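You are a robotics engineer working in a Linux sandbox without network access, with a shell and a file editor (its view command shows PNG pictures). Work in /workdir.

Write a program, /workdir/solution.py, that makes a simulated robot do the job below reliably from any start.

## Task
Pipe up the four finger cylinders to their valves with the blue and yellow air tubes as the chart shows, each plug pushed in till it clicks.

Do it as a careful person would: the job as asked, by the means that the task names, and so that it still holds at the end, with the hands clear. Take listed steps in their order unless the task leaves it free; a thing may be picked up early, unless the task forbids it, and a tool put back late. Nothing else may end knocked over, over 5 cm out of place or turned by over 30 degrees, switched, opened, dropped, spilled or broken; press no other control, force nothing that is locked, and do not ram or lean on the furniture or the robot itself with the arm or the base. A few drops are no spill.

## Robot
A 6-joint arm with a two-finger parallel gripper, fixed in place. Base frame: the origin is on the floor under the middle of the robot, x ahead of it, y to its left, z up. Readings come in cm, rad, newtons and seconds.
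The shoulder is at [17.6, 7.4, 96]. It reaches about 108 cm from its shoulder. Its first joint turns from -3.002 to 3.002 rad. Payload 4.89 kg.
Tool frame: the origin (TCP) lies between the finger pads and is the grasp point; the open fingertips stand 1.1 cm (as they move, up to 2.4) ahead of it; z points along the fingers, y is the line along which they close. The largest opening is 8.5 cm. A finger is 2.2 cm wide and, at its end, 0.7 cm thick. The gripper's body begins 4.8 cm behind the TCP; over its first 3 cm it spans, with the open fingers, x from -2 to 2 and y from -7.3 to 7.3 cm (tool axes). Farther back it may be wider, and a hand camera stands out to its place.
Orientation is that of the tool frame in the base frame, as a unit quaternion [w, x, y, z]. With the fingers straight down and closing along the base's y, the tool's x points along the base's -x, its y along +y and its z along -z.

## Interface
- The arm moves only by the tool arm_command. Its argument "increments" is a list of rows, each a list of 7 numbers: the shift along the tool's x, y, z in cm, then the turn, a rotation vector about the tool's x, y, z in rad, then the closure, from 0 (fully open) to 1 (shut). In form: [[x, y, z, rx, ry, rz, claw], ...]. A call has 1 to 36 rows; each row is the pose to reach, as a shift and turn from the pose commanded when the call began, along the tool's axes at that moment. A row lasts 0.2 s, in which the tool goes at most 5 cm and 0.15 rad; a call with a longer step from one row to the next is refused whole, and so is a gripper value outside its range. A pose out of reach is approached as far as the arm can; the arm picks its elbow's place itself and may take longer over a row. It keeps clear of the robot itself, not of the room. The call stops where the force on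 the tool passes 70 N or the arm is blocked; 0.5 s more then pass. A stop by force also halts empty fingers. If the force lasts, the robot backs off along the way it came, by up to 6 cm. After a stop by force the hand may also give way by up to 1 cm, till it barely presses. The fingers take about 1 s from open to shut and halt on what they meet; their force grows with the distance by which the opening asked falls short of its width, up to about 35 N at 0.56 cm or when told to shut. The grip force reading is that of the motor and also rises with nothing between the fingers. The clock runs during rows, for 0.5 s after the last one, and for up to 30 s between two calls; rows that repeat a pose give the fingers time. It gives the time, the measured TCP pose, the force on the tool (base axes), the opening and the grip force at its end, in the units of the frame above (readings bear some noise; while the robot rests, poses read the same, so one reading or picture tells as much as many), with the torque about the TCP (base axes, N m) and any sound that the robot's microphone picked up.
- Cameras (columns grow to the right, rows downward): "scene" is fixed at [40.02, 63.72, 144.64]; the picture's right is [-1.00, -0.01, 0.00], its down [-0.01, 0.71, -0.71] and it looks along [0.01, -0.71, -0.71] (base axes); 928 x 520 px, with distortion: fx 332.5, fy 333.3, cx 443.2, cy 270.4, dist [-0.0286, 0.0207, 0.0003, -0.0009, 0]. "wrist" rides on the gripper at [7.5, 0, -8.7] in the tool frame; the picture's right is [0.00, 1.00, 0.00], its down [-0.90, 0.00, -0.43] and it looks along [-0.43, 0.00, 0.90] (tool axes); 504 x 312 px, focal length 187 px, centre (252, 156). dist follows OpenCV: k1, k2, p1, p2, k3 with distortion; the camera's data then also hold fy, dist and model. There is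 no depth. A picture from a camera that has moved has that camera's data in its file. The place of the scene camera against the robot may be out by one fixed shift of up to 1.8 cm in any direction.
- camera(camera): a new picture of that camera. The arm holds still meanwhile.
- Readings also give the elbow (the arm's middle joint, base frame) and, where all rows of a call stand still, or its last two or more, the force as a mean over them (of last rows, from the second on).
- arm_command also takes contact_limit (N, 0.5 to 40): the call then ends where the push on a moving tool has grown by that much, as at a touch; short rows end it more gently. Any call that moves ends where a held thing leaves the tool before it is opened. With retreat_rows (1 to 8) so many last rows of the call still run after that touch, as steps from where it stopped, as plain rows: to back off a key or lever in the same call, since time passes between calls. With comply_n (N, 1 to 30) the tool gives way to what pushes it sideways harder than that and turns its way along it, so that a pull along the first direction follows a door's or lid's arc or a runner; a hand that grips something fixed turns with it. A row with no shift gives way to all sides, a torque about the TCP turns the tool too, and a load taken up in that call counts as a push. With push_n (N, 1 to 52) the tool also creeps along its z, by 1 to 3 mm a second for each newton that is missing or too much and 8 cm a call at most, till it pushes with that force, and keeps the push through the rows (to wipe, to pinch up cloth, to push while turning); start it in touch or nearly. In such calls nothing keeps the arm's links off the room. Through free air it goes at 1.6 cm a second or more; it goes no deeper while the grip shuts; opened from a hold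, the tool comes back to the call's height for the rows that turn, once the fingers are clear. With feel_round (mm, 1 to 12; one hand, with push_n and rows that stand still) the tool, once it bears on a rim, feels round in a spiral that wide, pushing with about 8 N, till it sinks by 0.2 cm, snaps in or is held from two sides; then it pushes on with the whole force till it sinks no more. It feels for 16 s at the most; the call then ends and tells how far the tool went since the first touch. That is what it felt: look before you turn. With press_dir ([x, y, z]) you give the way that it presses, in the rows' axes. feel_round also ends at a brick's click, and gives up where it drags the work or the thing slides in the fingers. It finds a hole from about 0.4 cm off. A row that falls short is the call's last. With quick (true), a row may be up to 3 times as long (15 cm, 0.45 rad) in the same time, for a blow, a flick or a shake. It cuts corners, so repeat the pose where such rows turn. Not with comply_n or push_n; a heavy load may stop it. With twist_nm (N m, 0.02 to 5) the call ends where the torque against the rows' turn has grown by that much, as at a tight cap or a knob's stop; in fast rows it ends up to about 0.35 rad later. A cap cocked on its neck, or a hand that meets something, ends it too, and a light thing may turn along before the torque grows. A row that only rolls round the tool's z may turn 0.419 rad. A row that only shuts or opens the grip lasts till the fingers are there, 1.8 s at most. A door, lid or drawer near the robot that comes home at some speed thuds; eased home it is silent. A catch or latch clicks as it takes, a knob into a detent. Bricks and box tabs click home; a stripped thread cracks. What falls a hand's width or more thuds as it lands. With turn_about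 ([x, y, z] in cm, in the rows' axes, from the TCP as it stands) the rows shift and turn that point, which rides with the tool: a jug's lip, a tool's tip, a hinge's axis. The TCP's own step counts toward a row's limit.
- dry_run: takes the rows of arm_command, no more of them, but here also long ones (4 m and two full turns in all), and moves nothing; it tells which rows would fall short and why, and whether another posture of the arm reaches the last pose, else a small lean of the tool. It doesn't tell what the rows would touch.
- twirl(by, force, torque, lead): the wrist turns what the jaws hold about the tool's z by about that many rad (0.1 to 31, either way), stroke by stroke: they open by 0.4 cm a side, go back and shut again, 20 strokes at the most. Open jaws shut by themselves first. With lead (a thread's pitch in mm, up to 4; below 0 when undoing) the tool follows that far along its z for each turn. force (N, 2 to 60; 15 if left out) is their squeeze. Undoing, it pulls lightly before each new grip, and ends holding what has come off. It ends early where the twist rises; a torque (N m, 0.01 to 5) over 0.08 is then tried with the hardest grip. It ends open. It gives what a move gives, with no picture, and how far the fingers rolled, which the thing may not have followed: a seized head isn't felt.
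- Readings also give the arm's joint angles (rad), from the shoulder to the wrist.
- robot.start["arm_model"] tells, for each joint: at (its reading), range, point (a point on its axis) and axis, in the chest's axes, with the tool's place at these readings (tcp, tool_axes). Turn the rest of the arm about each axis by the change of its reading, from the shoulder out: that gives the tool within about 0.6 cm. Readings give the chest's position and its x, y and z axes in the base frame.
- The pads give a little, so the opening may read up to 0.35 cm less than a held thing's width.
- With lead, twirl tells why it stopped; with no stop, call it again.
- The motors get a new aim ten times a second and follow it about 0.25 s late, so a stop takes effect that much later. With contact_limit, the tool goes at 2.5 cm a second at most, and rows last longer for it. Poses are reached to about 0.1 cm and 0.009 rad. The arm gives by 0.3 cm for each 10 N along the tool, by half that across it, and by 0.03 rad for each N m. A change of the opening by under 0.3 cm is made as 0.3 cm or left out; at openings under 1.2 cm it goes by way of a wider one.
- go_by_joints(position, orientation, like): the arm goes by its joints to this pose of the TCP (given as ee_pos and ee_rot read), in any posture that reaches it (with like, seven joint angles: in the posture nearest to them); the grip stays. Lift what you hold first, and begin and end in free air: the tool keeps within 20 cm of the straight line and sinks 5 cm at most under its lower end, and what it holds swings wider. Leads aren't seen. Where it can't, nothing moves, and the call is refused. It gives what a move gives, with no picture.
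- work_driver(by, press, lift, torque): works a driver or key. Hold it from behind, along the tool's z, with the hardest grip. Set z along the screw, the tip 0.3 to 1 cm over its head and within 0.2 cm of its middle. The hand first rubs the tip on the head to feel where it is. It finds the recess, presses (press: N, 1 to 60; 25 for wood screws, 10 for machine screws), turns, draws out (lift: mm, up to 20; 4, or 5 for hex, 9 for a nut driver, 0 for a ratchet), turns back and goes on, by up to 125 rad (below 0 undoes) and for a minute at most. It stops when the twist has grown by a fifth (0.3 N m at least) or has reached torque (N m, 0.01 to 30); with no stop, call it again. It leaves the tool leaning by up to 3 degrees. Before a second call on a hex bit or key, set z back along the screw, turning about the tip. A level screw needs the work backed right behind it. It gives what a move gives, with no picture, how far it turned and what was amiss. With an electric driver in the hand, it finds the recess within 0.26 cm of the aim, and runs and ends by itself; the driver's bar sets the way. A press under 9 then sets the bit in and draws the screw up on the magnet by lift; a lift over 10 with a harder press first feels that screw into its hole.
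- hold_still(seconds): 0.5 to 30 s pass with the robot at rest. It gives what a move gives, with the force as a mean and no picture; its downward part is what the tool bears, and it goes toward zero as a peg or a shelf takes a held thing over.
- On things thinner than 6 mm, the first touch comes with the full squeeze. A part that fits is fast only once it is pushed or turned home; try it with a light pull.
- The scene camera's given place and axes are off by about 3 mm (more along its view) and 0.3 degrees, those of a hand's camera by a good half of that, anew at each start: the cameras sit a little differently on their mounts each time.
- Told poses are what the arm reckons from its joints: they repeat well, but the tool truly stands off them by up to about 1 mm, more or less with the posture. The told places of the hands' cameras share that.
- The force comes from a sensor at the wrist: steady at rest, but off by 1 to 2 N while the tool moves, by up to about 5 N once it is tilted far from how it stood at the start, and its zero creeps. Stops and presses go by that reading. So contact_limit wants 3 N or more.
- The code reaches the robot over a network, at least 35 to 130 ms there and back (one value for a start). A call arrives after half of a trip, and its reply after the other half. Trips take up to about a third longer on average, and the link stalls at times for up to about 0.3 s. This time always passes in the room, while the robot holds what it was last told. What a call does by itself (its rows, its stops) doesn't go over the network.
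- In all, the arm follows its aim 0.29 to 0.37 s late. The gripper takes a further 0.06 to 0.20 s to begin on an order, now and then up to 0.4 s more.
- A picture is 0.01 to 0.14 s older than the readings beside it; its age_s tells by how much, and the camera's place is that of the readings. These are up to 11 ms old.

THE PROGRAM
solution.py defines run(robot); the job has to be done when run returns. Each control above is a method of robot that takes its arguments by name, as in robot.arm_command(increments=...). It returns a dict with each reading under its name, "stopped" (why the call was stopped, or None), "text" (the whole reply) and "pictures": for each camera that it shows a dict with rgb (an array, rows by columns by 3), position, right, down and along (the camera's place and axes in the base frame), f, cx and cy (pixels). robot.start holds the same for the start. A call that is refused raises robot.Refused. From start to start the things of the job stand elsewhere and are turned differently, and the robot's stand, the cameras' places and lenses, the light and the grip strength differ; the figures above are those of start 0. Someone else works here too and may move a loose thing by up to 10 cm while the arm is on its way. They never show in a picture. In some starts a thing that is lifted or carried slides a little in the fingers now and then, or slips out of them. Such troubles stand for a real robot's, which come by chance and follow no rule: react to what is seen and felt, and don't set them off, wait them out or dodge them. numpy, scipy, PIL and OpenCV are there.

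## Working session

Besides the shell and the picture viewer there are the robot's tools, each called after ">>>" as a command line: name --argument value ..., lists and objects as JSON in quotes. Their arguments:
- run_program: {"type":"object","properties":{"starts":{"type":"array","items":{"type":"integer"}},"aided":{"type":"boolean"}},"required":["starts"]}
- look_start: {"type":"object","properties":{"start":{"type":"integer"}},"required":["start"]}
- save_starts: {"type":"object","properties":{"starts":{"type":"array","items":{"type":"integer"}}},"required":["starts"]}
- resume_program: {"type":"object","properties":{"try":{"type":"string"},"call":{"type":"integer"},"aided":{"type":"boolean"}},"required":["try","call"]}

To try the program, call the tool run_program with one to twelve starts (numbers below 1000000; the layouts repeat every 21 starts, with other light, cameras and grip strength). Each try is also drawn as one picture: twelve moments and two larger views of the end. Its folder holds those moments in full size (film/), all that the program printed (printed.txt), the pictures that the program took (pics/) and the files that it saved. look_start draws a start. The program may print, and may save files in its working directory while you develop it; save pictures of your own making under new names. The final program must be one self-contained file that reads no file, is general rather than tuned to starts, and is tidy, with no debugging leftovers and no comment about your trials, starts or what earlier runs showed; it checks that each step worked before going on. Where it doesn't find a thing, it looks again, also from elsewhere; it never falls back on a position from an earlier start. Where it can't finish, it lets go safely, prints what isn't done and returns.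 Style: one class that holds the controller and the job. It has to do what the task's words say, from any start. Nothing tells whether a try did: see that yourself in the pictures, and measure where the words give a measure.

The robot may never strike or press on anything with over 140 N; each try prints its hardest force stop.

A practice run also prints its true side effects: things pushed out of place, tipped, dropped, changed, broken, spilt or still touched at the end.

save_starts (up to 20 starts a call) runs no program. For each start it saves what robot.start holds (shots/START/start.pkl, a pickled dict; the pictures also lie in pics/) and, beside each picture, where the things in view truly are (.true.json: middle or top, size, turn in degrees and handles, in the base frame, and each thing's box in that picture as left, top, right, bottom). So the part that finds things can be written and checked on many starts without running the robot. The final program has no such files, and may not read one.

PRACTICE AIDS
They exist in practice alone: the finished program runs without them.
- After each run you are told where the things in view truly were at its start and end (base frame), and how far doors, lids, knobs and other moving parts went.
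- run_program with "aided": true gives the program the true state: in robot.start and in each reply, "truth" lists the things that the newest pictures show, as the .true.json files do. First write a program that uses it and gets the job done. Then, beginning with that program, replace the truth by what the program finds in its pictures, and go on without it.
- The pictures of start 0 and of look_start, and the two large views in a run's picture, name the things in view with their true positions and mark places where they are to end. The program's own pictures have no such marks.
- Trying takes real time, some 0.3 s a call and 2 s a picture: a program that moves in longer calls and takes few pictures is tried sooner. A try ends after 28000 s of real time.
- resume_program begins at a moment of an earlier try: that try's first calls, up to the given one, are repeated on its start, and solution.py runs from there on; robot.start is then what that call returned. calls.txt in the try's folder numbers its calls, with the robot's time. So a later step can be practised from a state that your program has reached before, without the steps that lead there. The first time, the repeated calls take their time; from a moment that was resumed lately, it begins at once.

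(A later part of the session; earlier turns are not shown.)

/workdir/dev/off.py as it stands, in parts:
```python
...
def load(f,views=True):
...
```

View /workdir/tmp/endg_024_0.png

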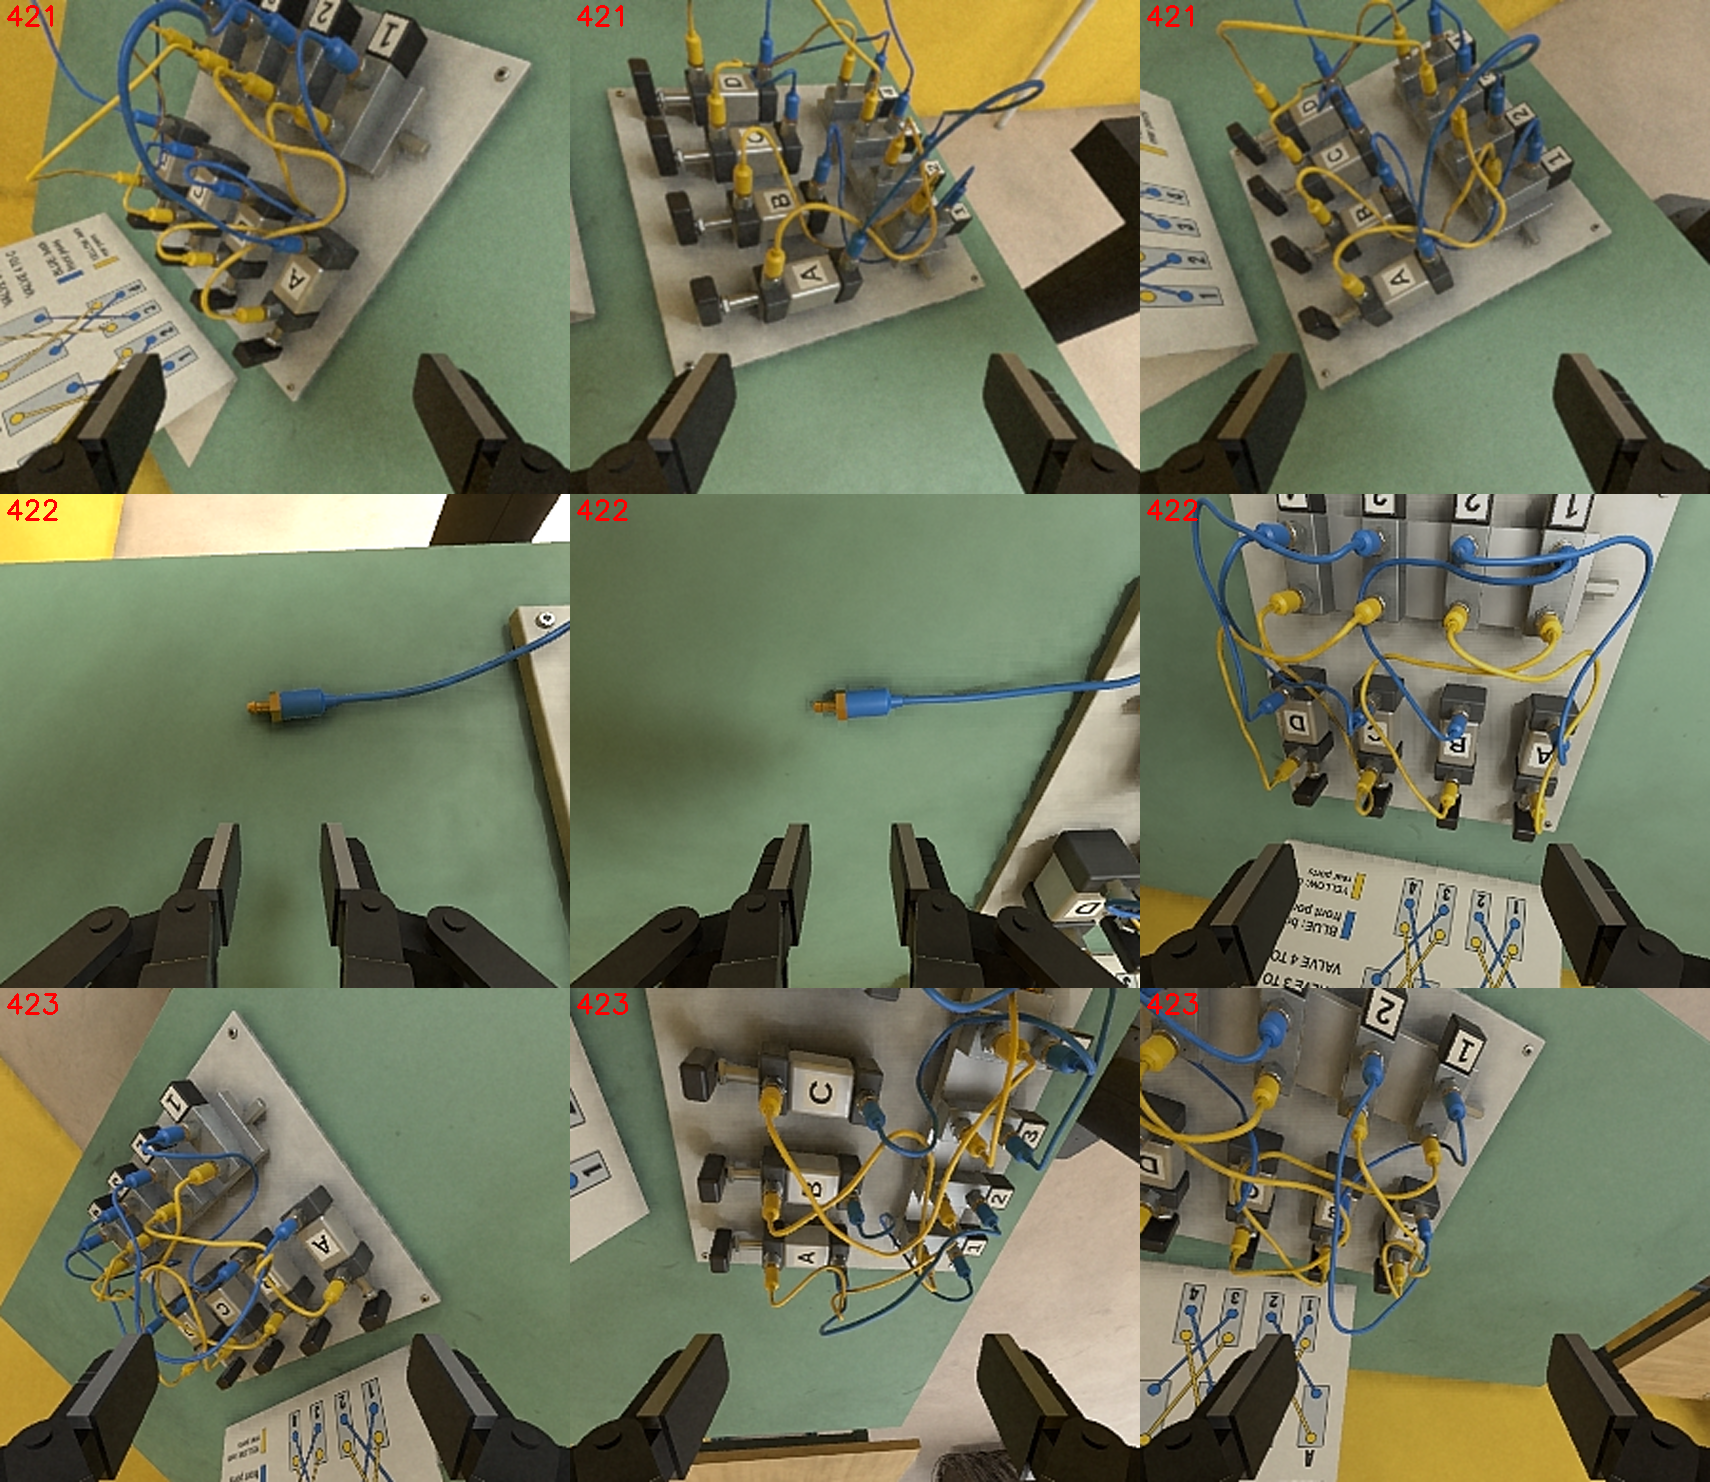

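View /workdir/tmp/endg_024_1.png

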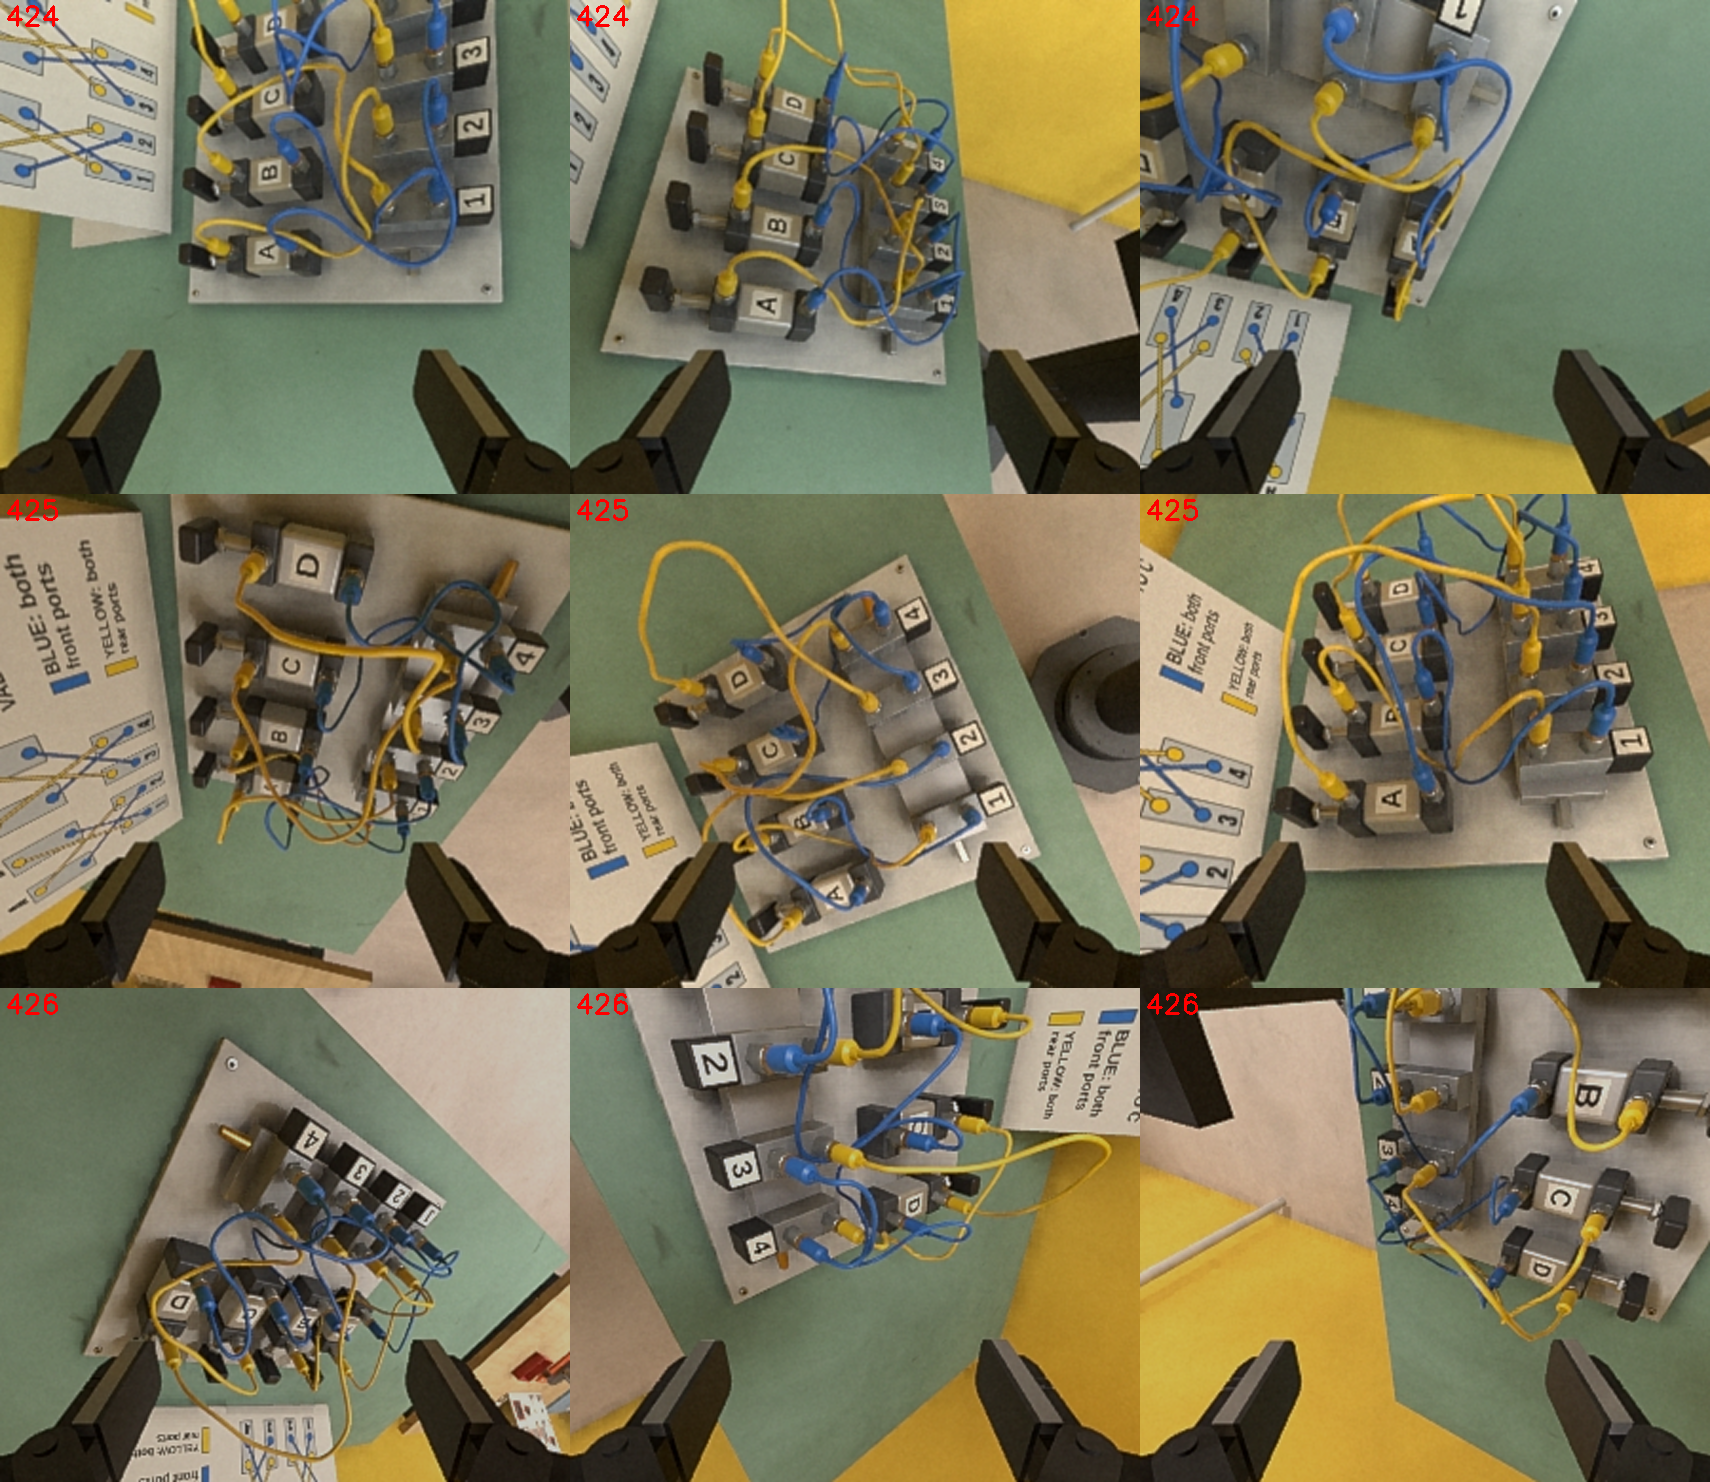

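View /workdir/tmp/endg_024_2.png

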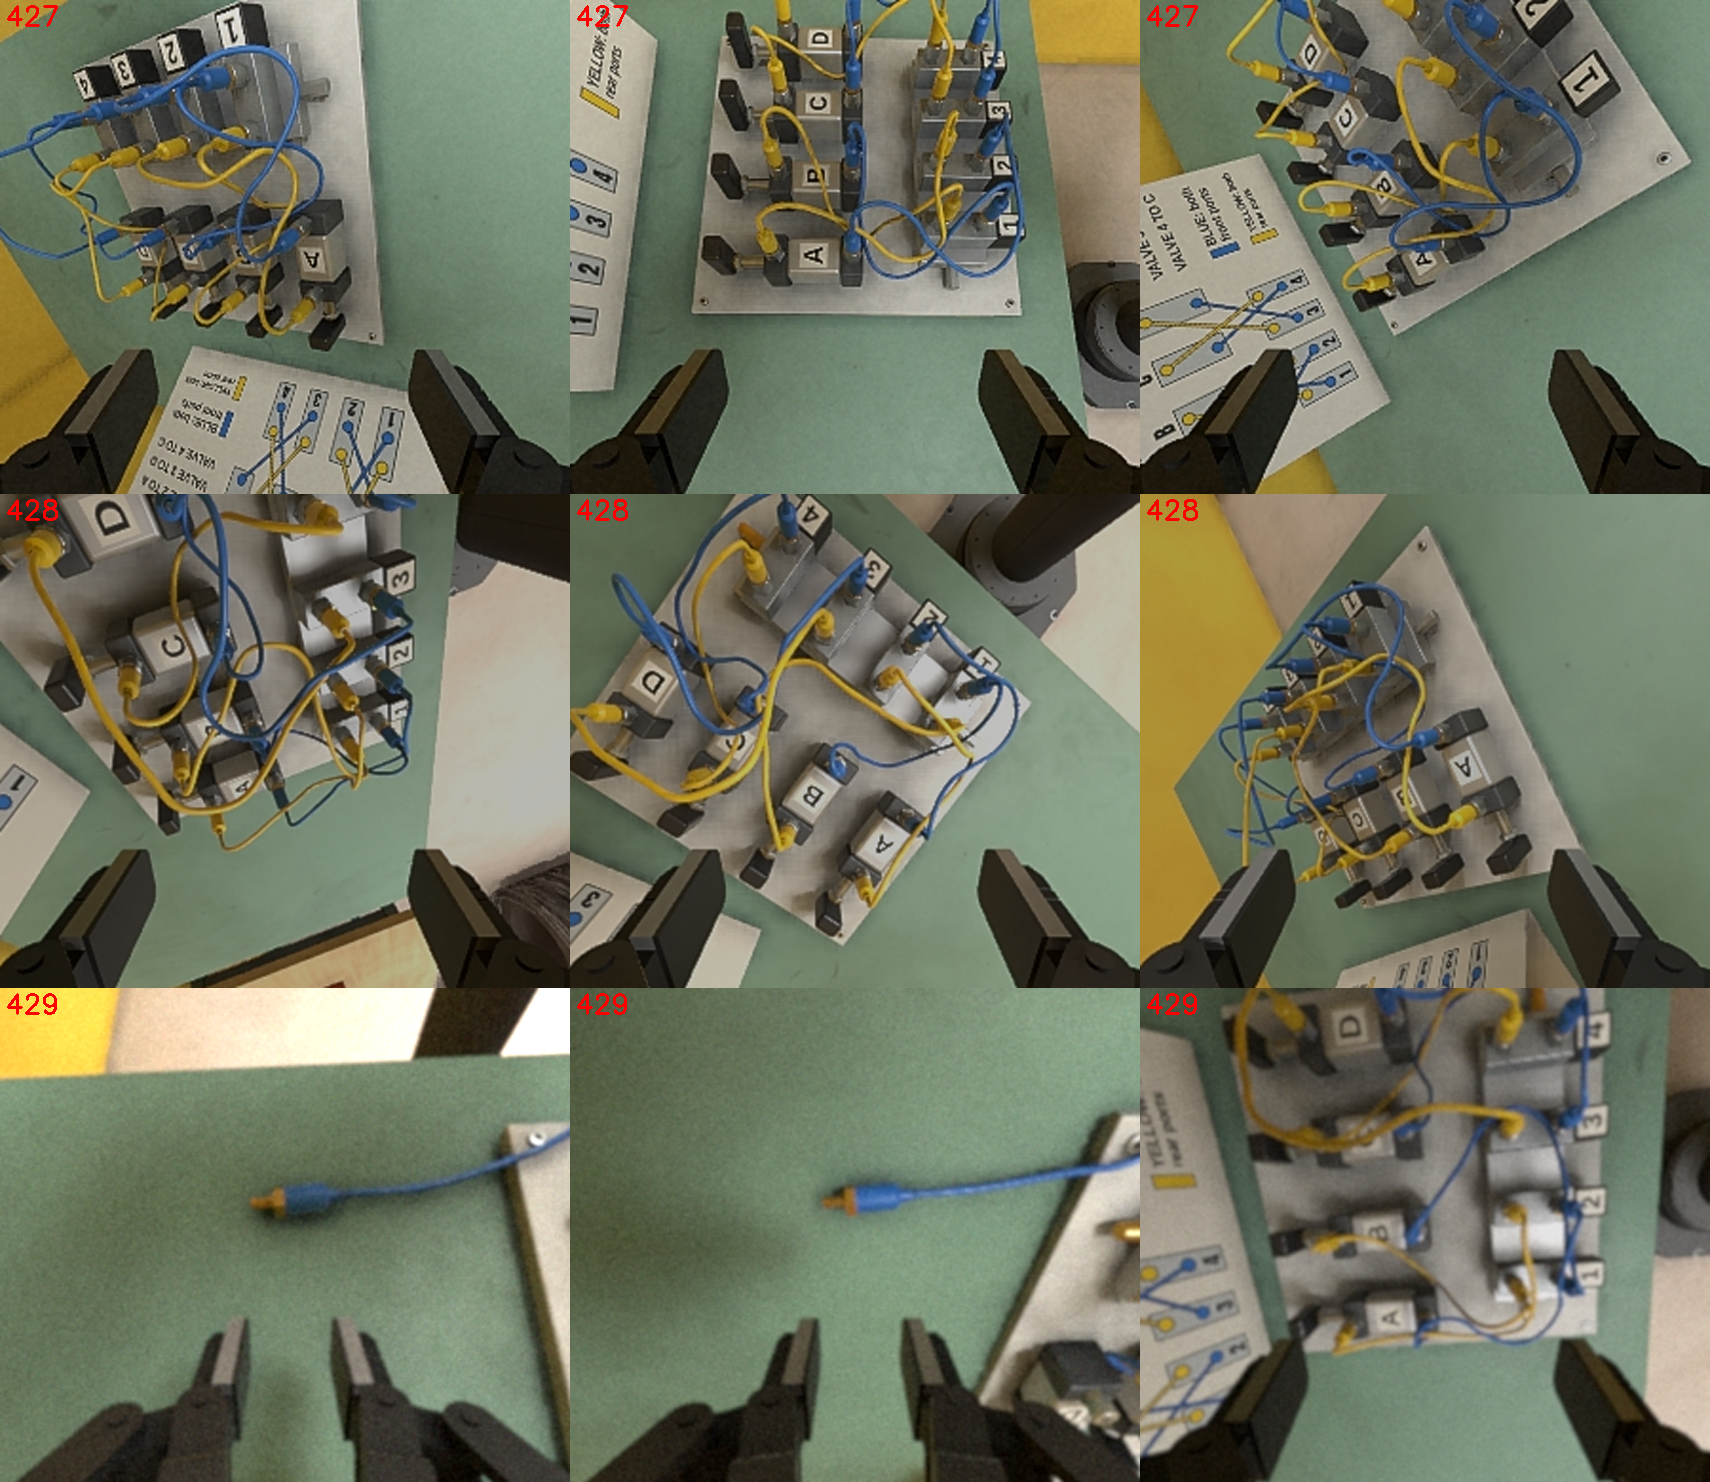

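View /workdir/tmp/endg_024_3.png

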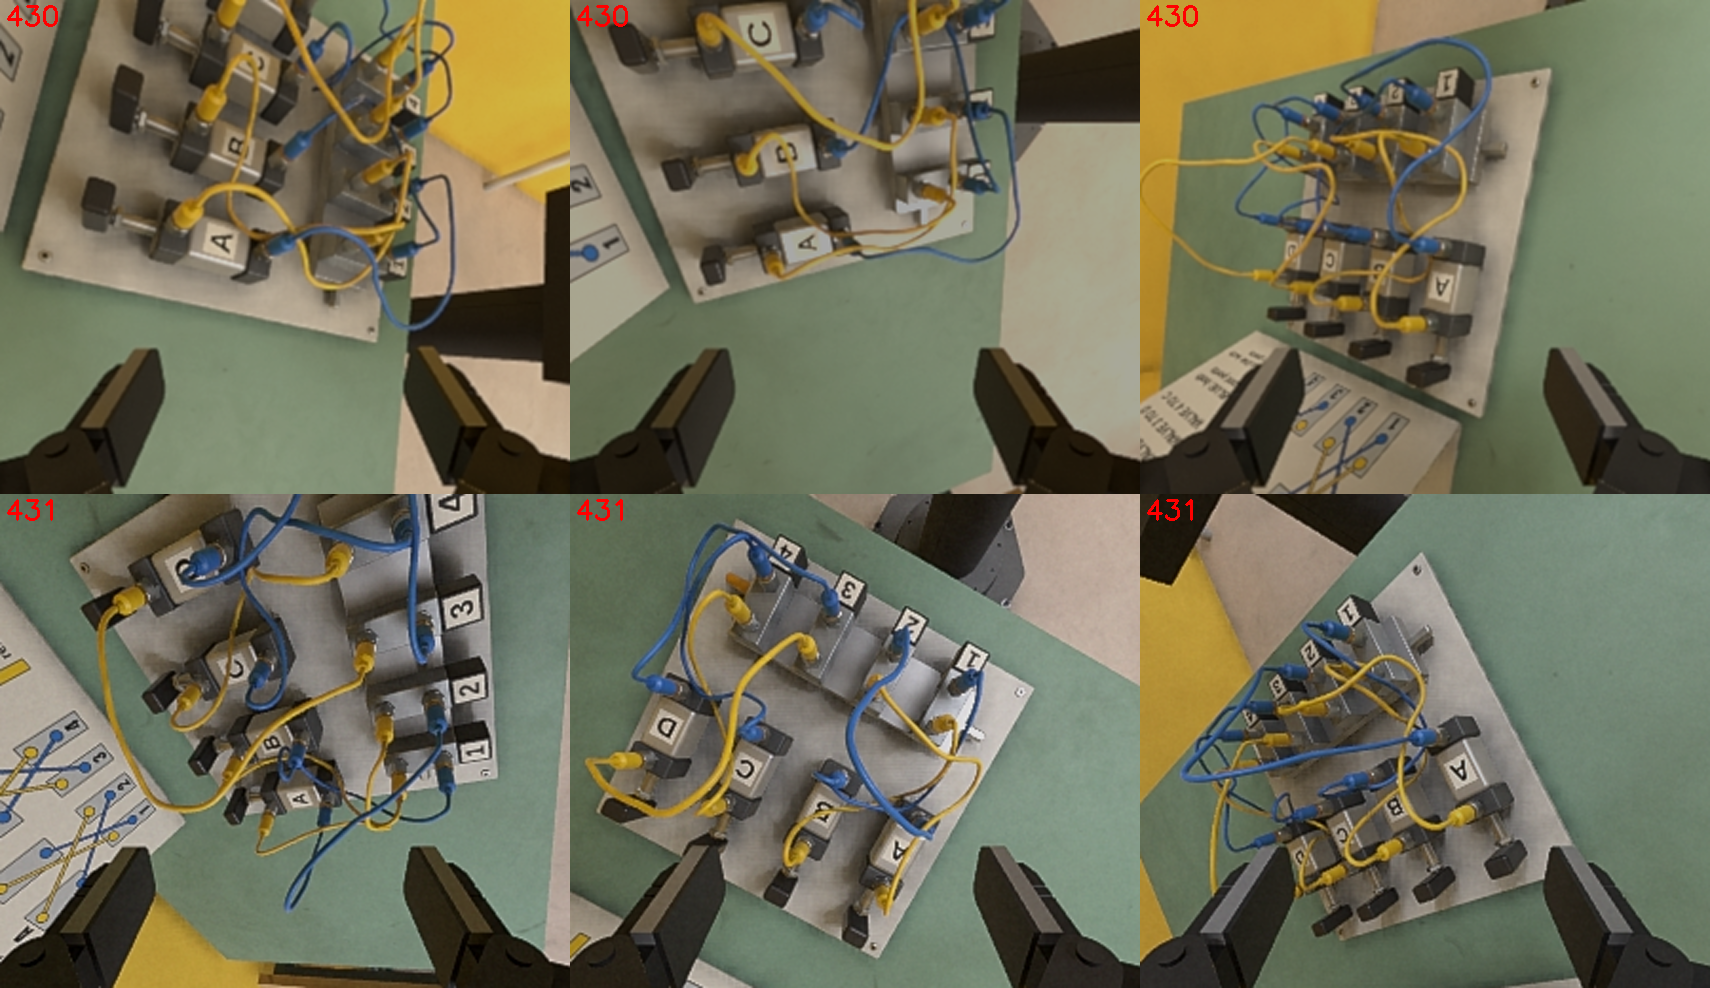

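```bash
cd /workdir && cat > tmp/endm3.py <<'EOF'
import sys, glob, cv2, numpy as np
run = sys.argv[1]
rows = []
for s in sys.argv[2:]:
    fs = sorted(glob.glob(f'runs/{run}_start{s}/pics/*_wrist.png'), key=lambda f: int(f.split('/')[-1].split('_')[0]))[-6:]
    ims = []
    for f in (fs[2], fs[3], fs[5]):
        im = cv2.imread(f)
        im = im[0:240, 72:432]
        gn = 110.0 / max(np.median(im), 1)
        im = np.clip(im * min(gn, 2.5), 0, 255).astype(np.uint8)
        im = cv2.resize(im, None, fx=1.7, fy=1.7, interpolation=cv2.INTER_CUBIC)
        cv2.putText(im, s, (5, 25), 0, 0.9, (0, 0, 255), 2)
        ims.append(im)
    rows.append(np.hstack(ims))
cv2.imwrite('tmp/endh.png', np.vstack(rows))
EOF
python3 tmp/endm3.py 024 421 423 424 427
```

```text
(no output)
```

View /workdir/tmp/endh.png

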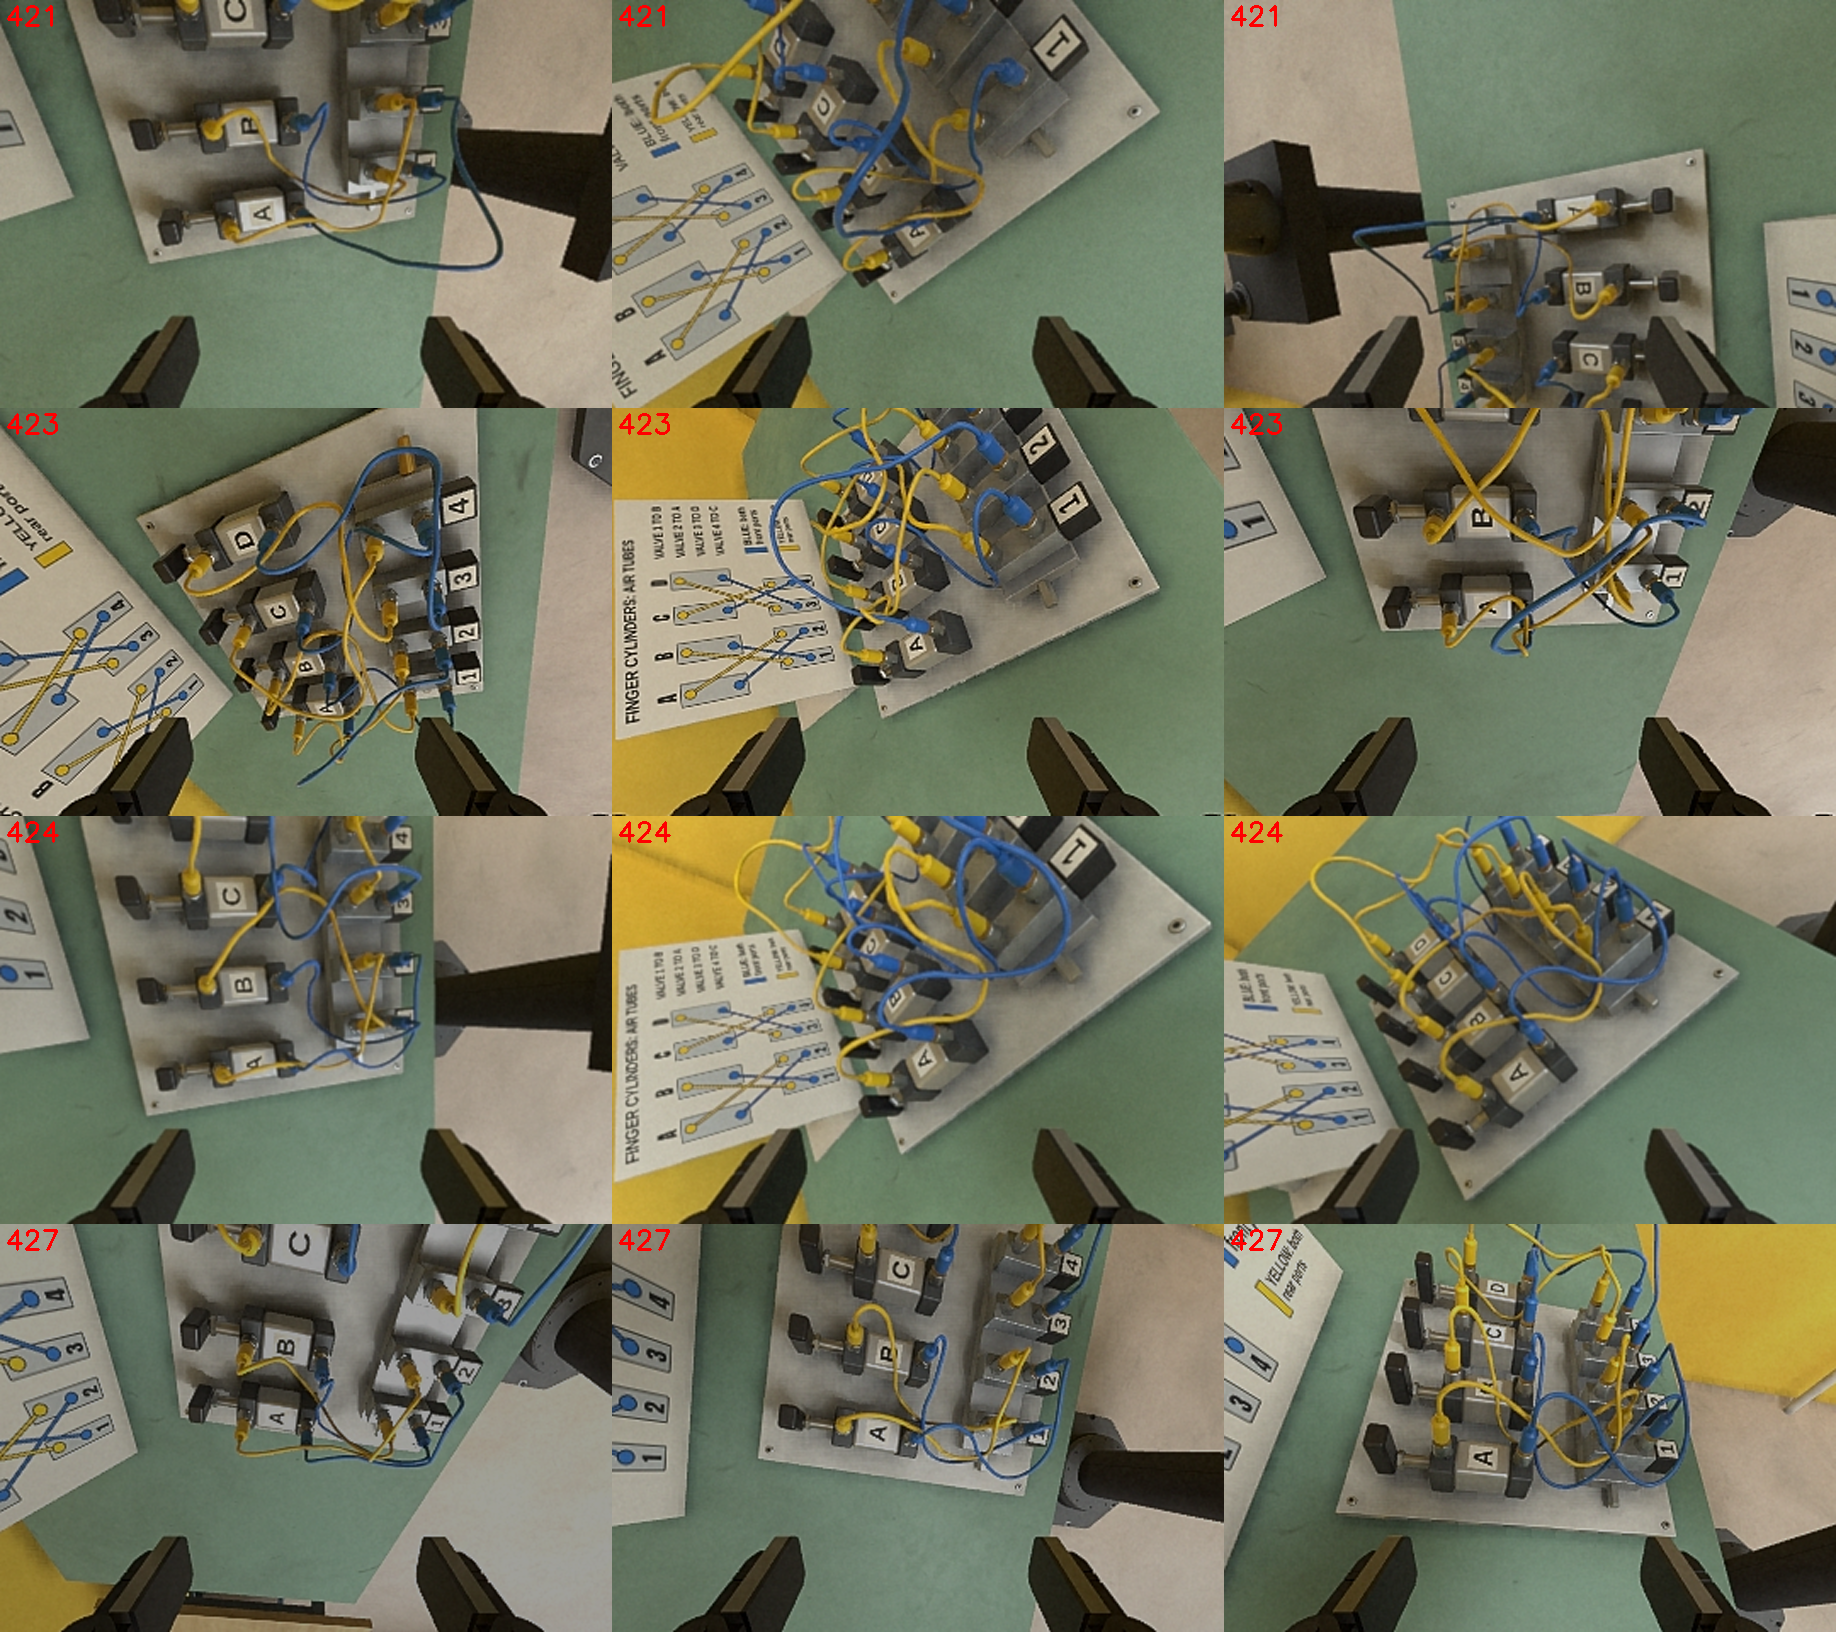

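```bash
cd /workdir && cat > tmp/midm.py <<'EOF'
import sys, glob, cv2, json, numpy as np
def sheet(run, s, ox, oy, lo, hi, n=6):
    fs = sorted(glob.glob(f'runs/{run}_start{s}/pics/*_wrist.png'), key=lambda f: int(f.split('/')[-1].split('_')[0]))
    last = int(fs[-1].split('/')[-1].split('_')[0])
    pts = np.array([[ox-7.6, oy-9.6, 83], [ox-7.6, oy-3.2, 83], [ox+8, oy-4.2, 83], [ox+8, oy-12.6, 83], [ox, oy-10, 92]])
    out = []
    for f in fs:
        k = int(f.split('/')[-1].split('_')[0])
        if not lo*last <= k <= hi*last: continue
        try: j = json.load(open(f.replace('.png', '.json')))
        except Exception: continue
        P = np.array(j['position']); A = np.array([j['right'], j['down'], j['along']])
        l = (pts - P) @ A.T
        if (l[:, 2] < 3).any(): continue
        px = np.array([j['cx'], j['cy']]) + j['f'] * l[:, :2] / l[:, 2:]
        if (px[:, 0] > 5).all() and (px[:, 0] < 499).all() and (px[:, 1] > 3).all() and (px[:, 1] < 240).all():
            out.append((k, f, px.mean(0)))
    print(s, [o[0] for o in out])
    out = [out[i] for i in np.unique(np.linspace(0, len(out)-1, n).round().astype(int))]
    ims = []
    for k, f, c in out:
        im = cv2.imread(f)
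        x0 = int(np.clip(c[0]-90, 0, 504-180)); y0 = int(np.clip(c[1]-80, 0, 312-160))
        im = im[y0:y0+160, x0:x0+180]
        im = np.clip(im * min(110.0/max(np.median(im), 1), 2.5), 0, 255).astype(np.uint8)
        im = cv2.resize(im, None, fx=2.6, fy=2.6, interpolation=cv2.INTER_CUBIC)
        cv2.putText(im, f'{s}:{k}', (5, 25), 0, 0.9, (0, 0, 255), 2)
        ims.append(im)
    while len(ims) < n: ims.append(np.zeros_like(ims[0]))
    return np.hstack(ims)
rows = [sheet('024', 424, 71.9, -10, 0.55, 0.8, 4), sheet('024', 427, 81.9, -10, 0.55, 0.8, 4), sheet('024', 421, 66.9, -20, 0.55, 0.8, 4)]
cv2.imwrite('tmp/mid.png', np.vstack(rows))
EOF
python3 tmp/midm.py
```

```text
424 [430, 435, 437, 439, 441, 468, 470, 472, 474, 476, 478, 518, 520, 522, 524, 526, 556, 558, 560, 562, 593, 595, 597, 600, 602]
427 [439, 444, 446, 448, 451, 479, 481, 483, 485, 487, 489, 518, 520, 522, 524, 526, 528, 558, 560, 562, 564, 567, 569, 593, 595, 597, 599, 601, 603, 620, 622, 624]
421 [469, 471, 473, 475, 477, 479, 513, 515, 517, 519, 522, 556, 558, 560, 562, 564, 568, 584, 586, 588, 590, 592, 594, 627, 634, 636, 638, 640, 667, 669, 671]
```

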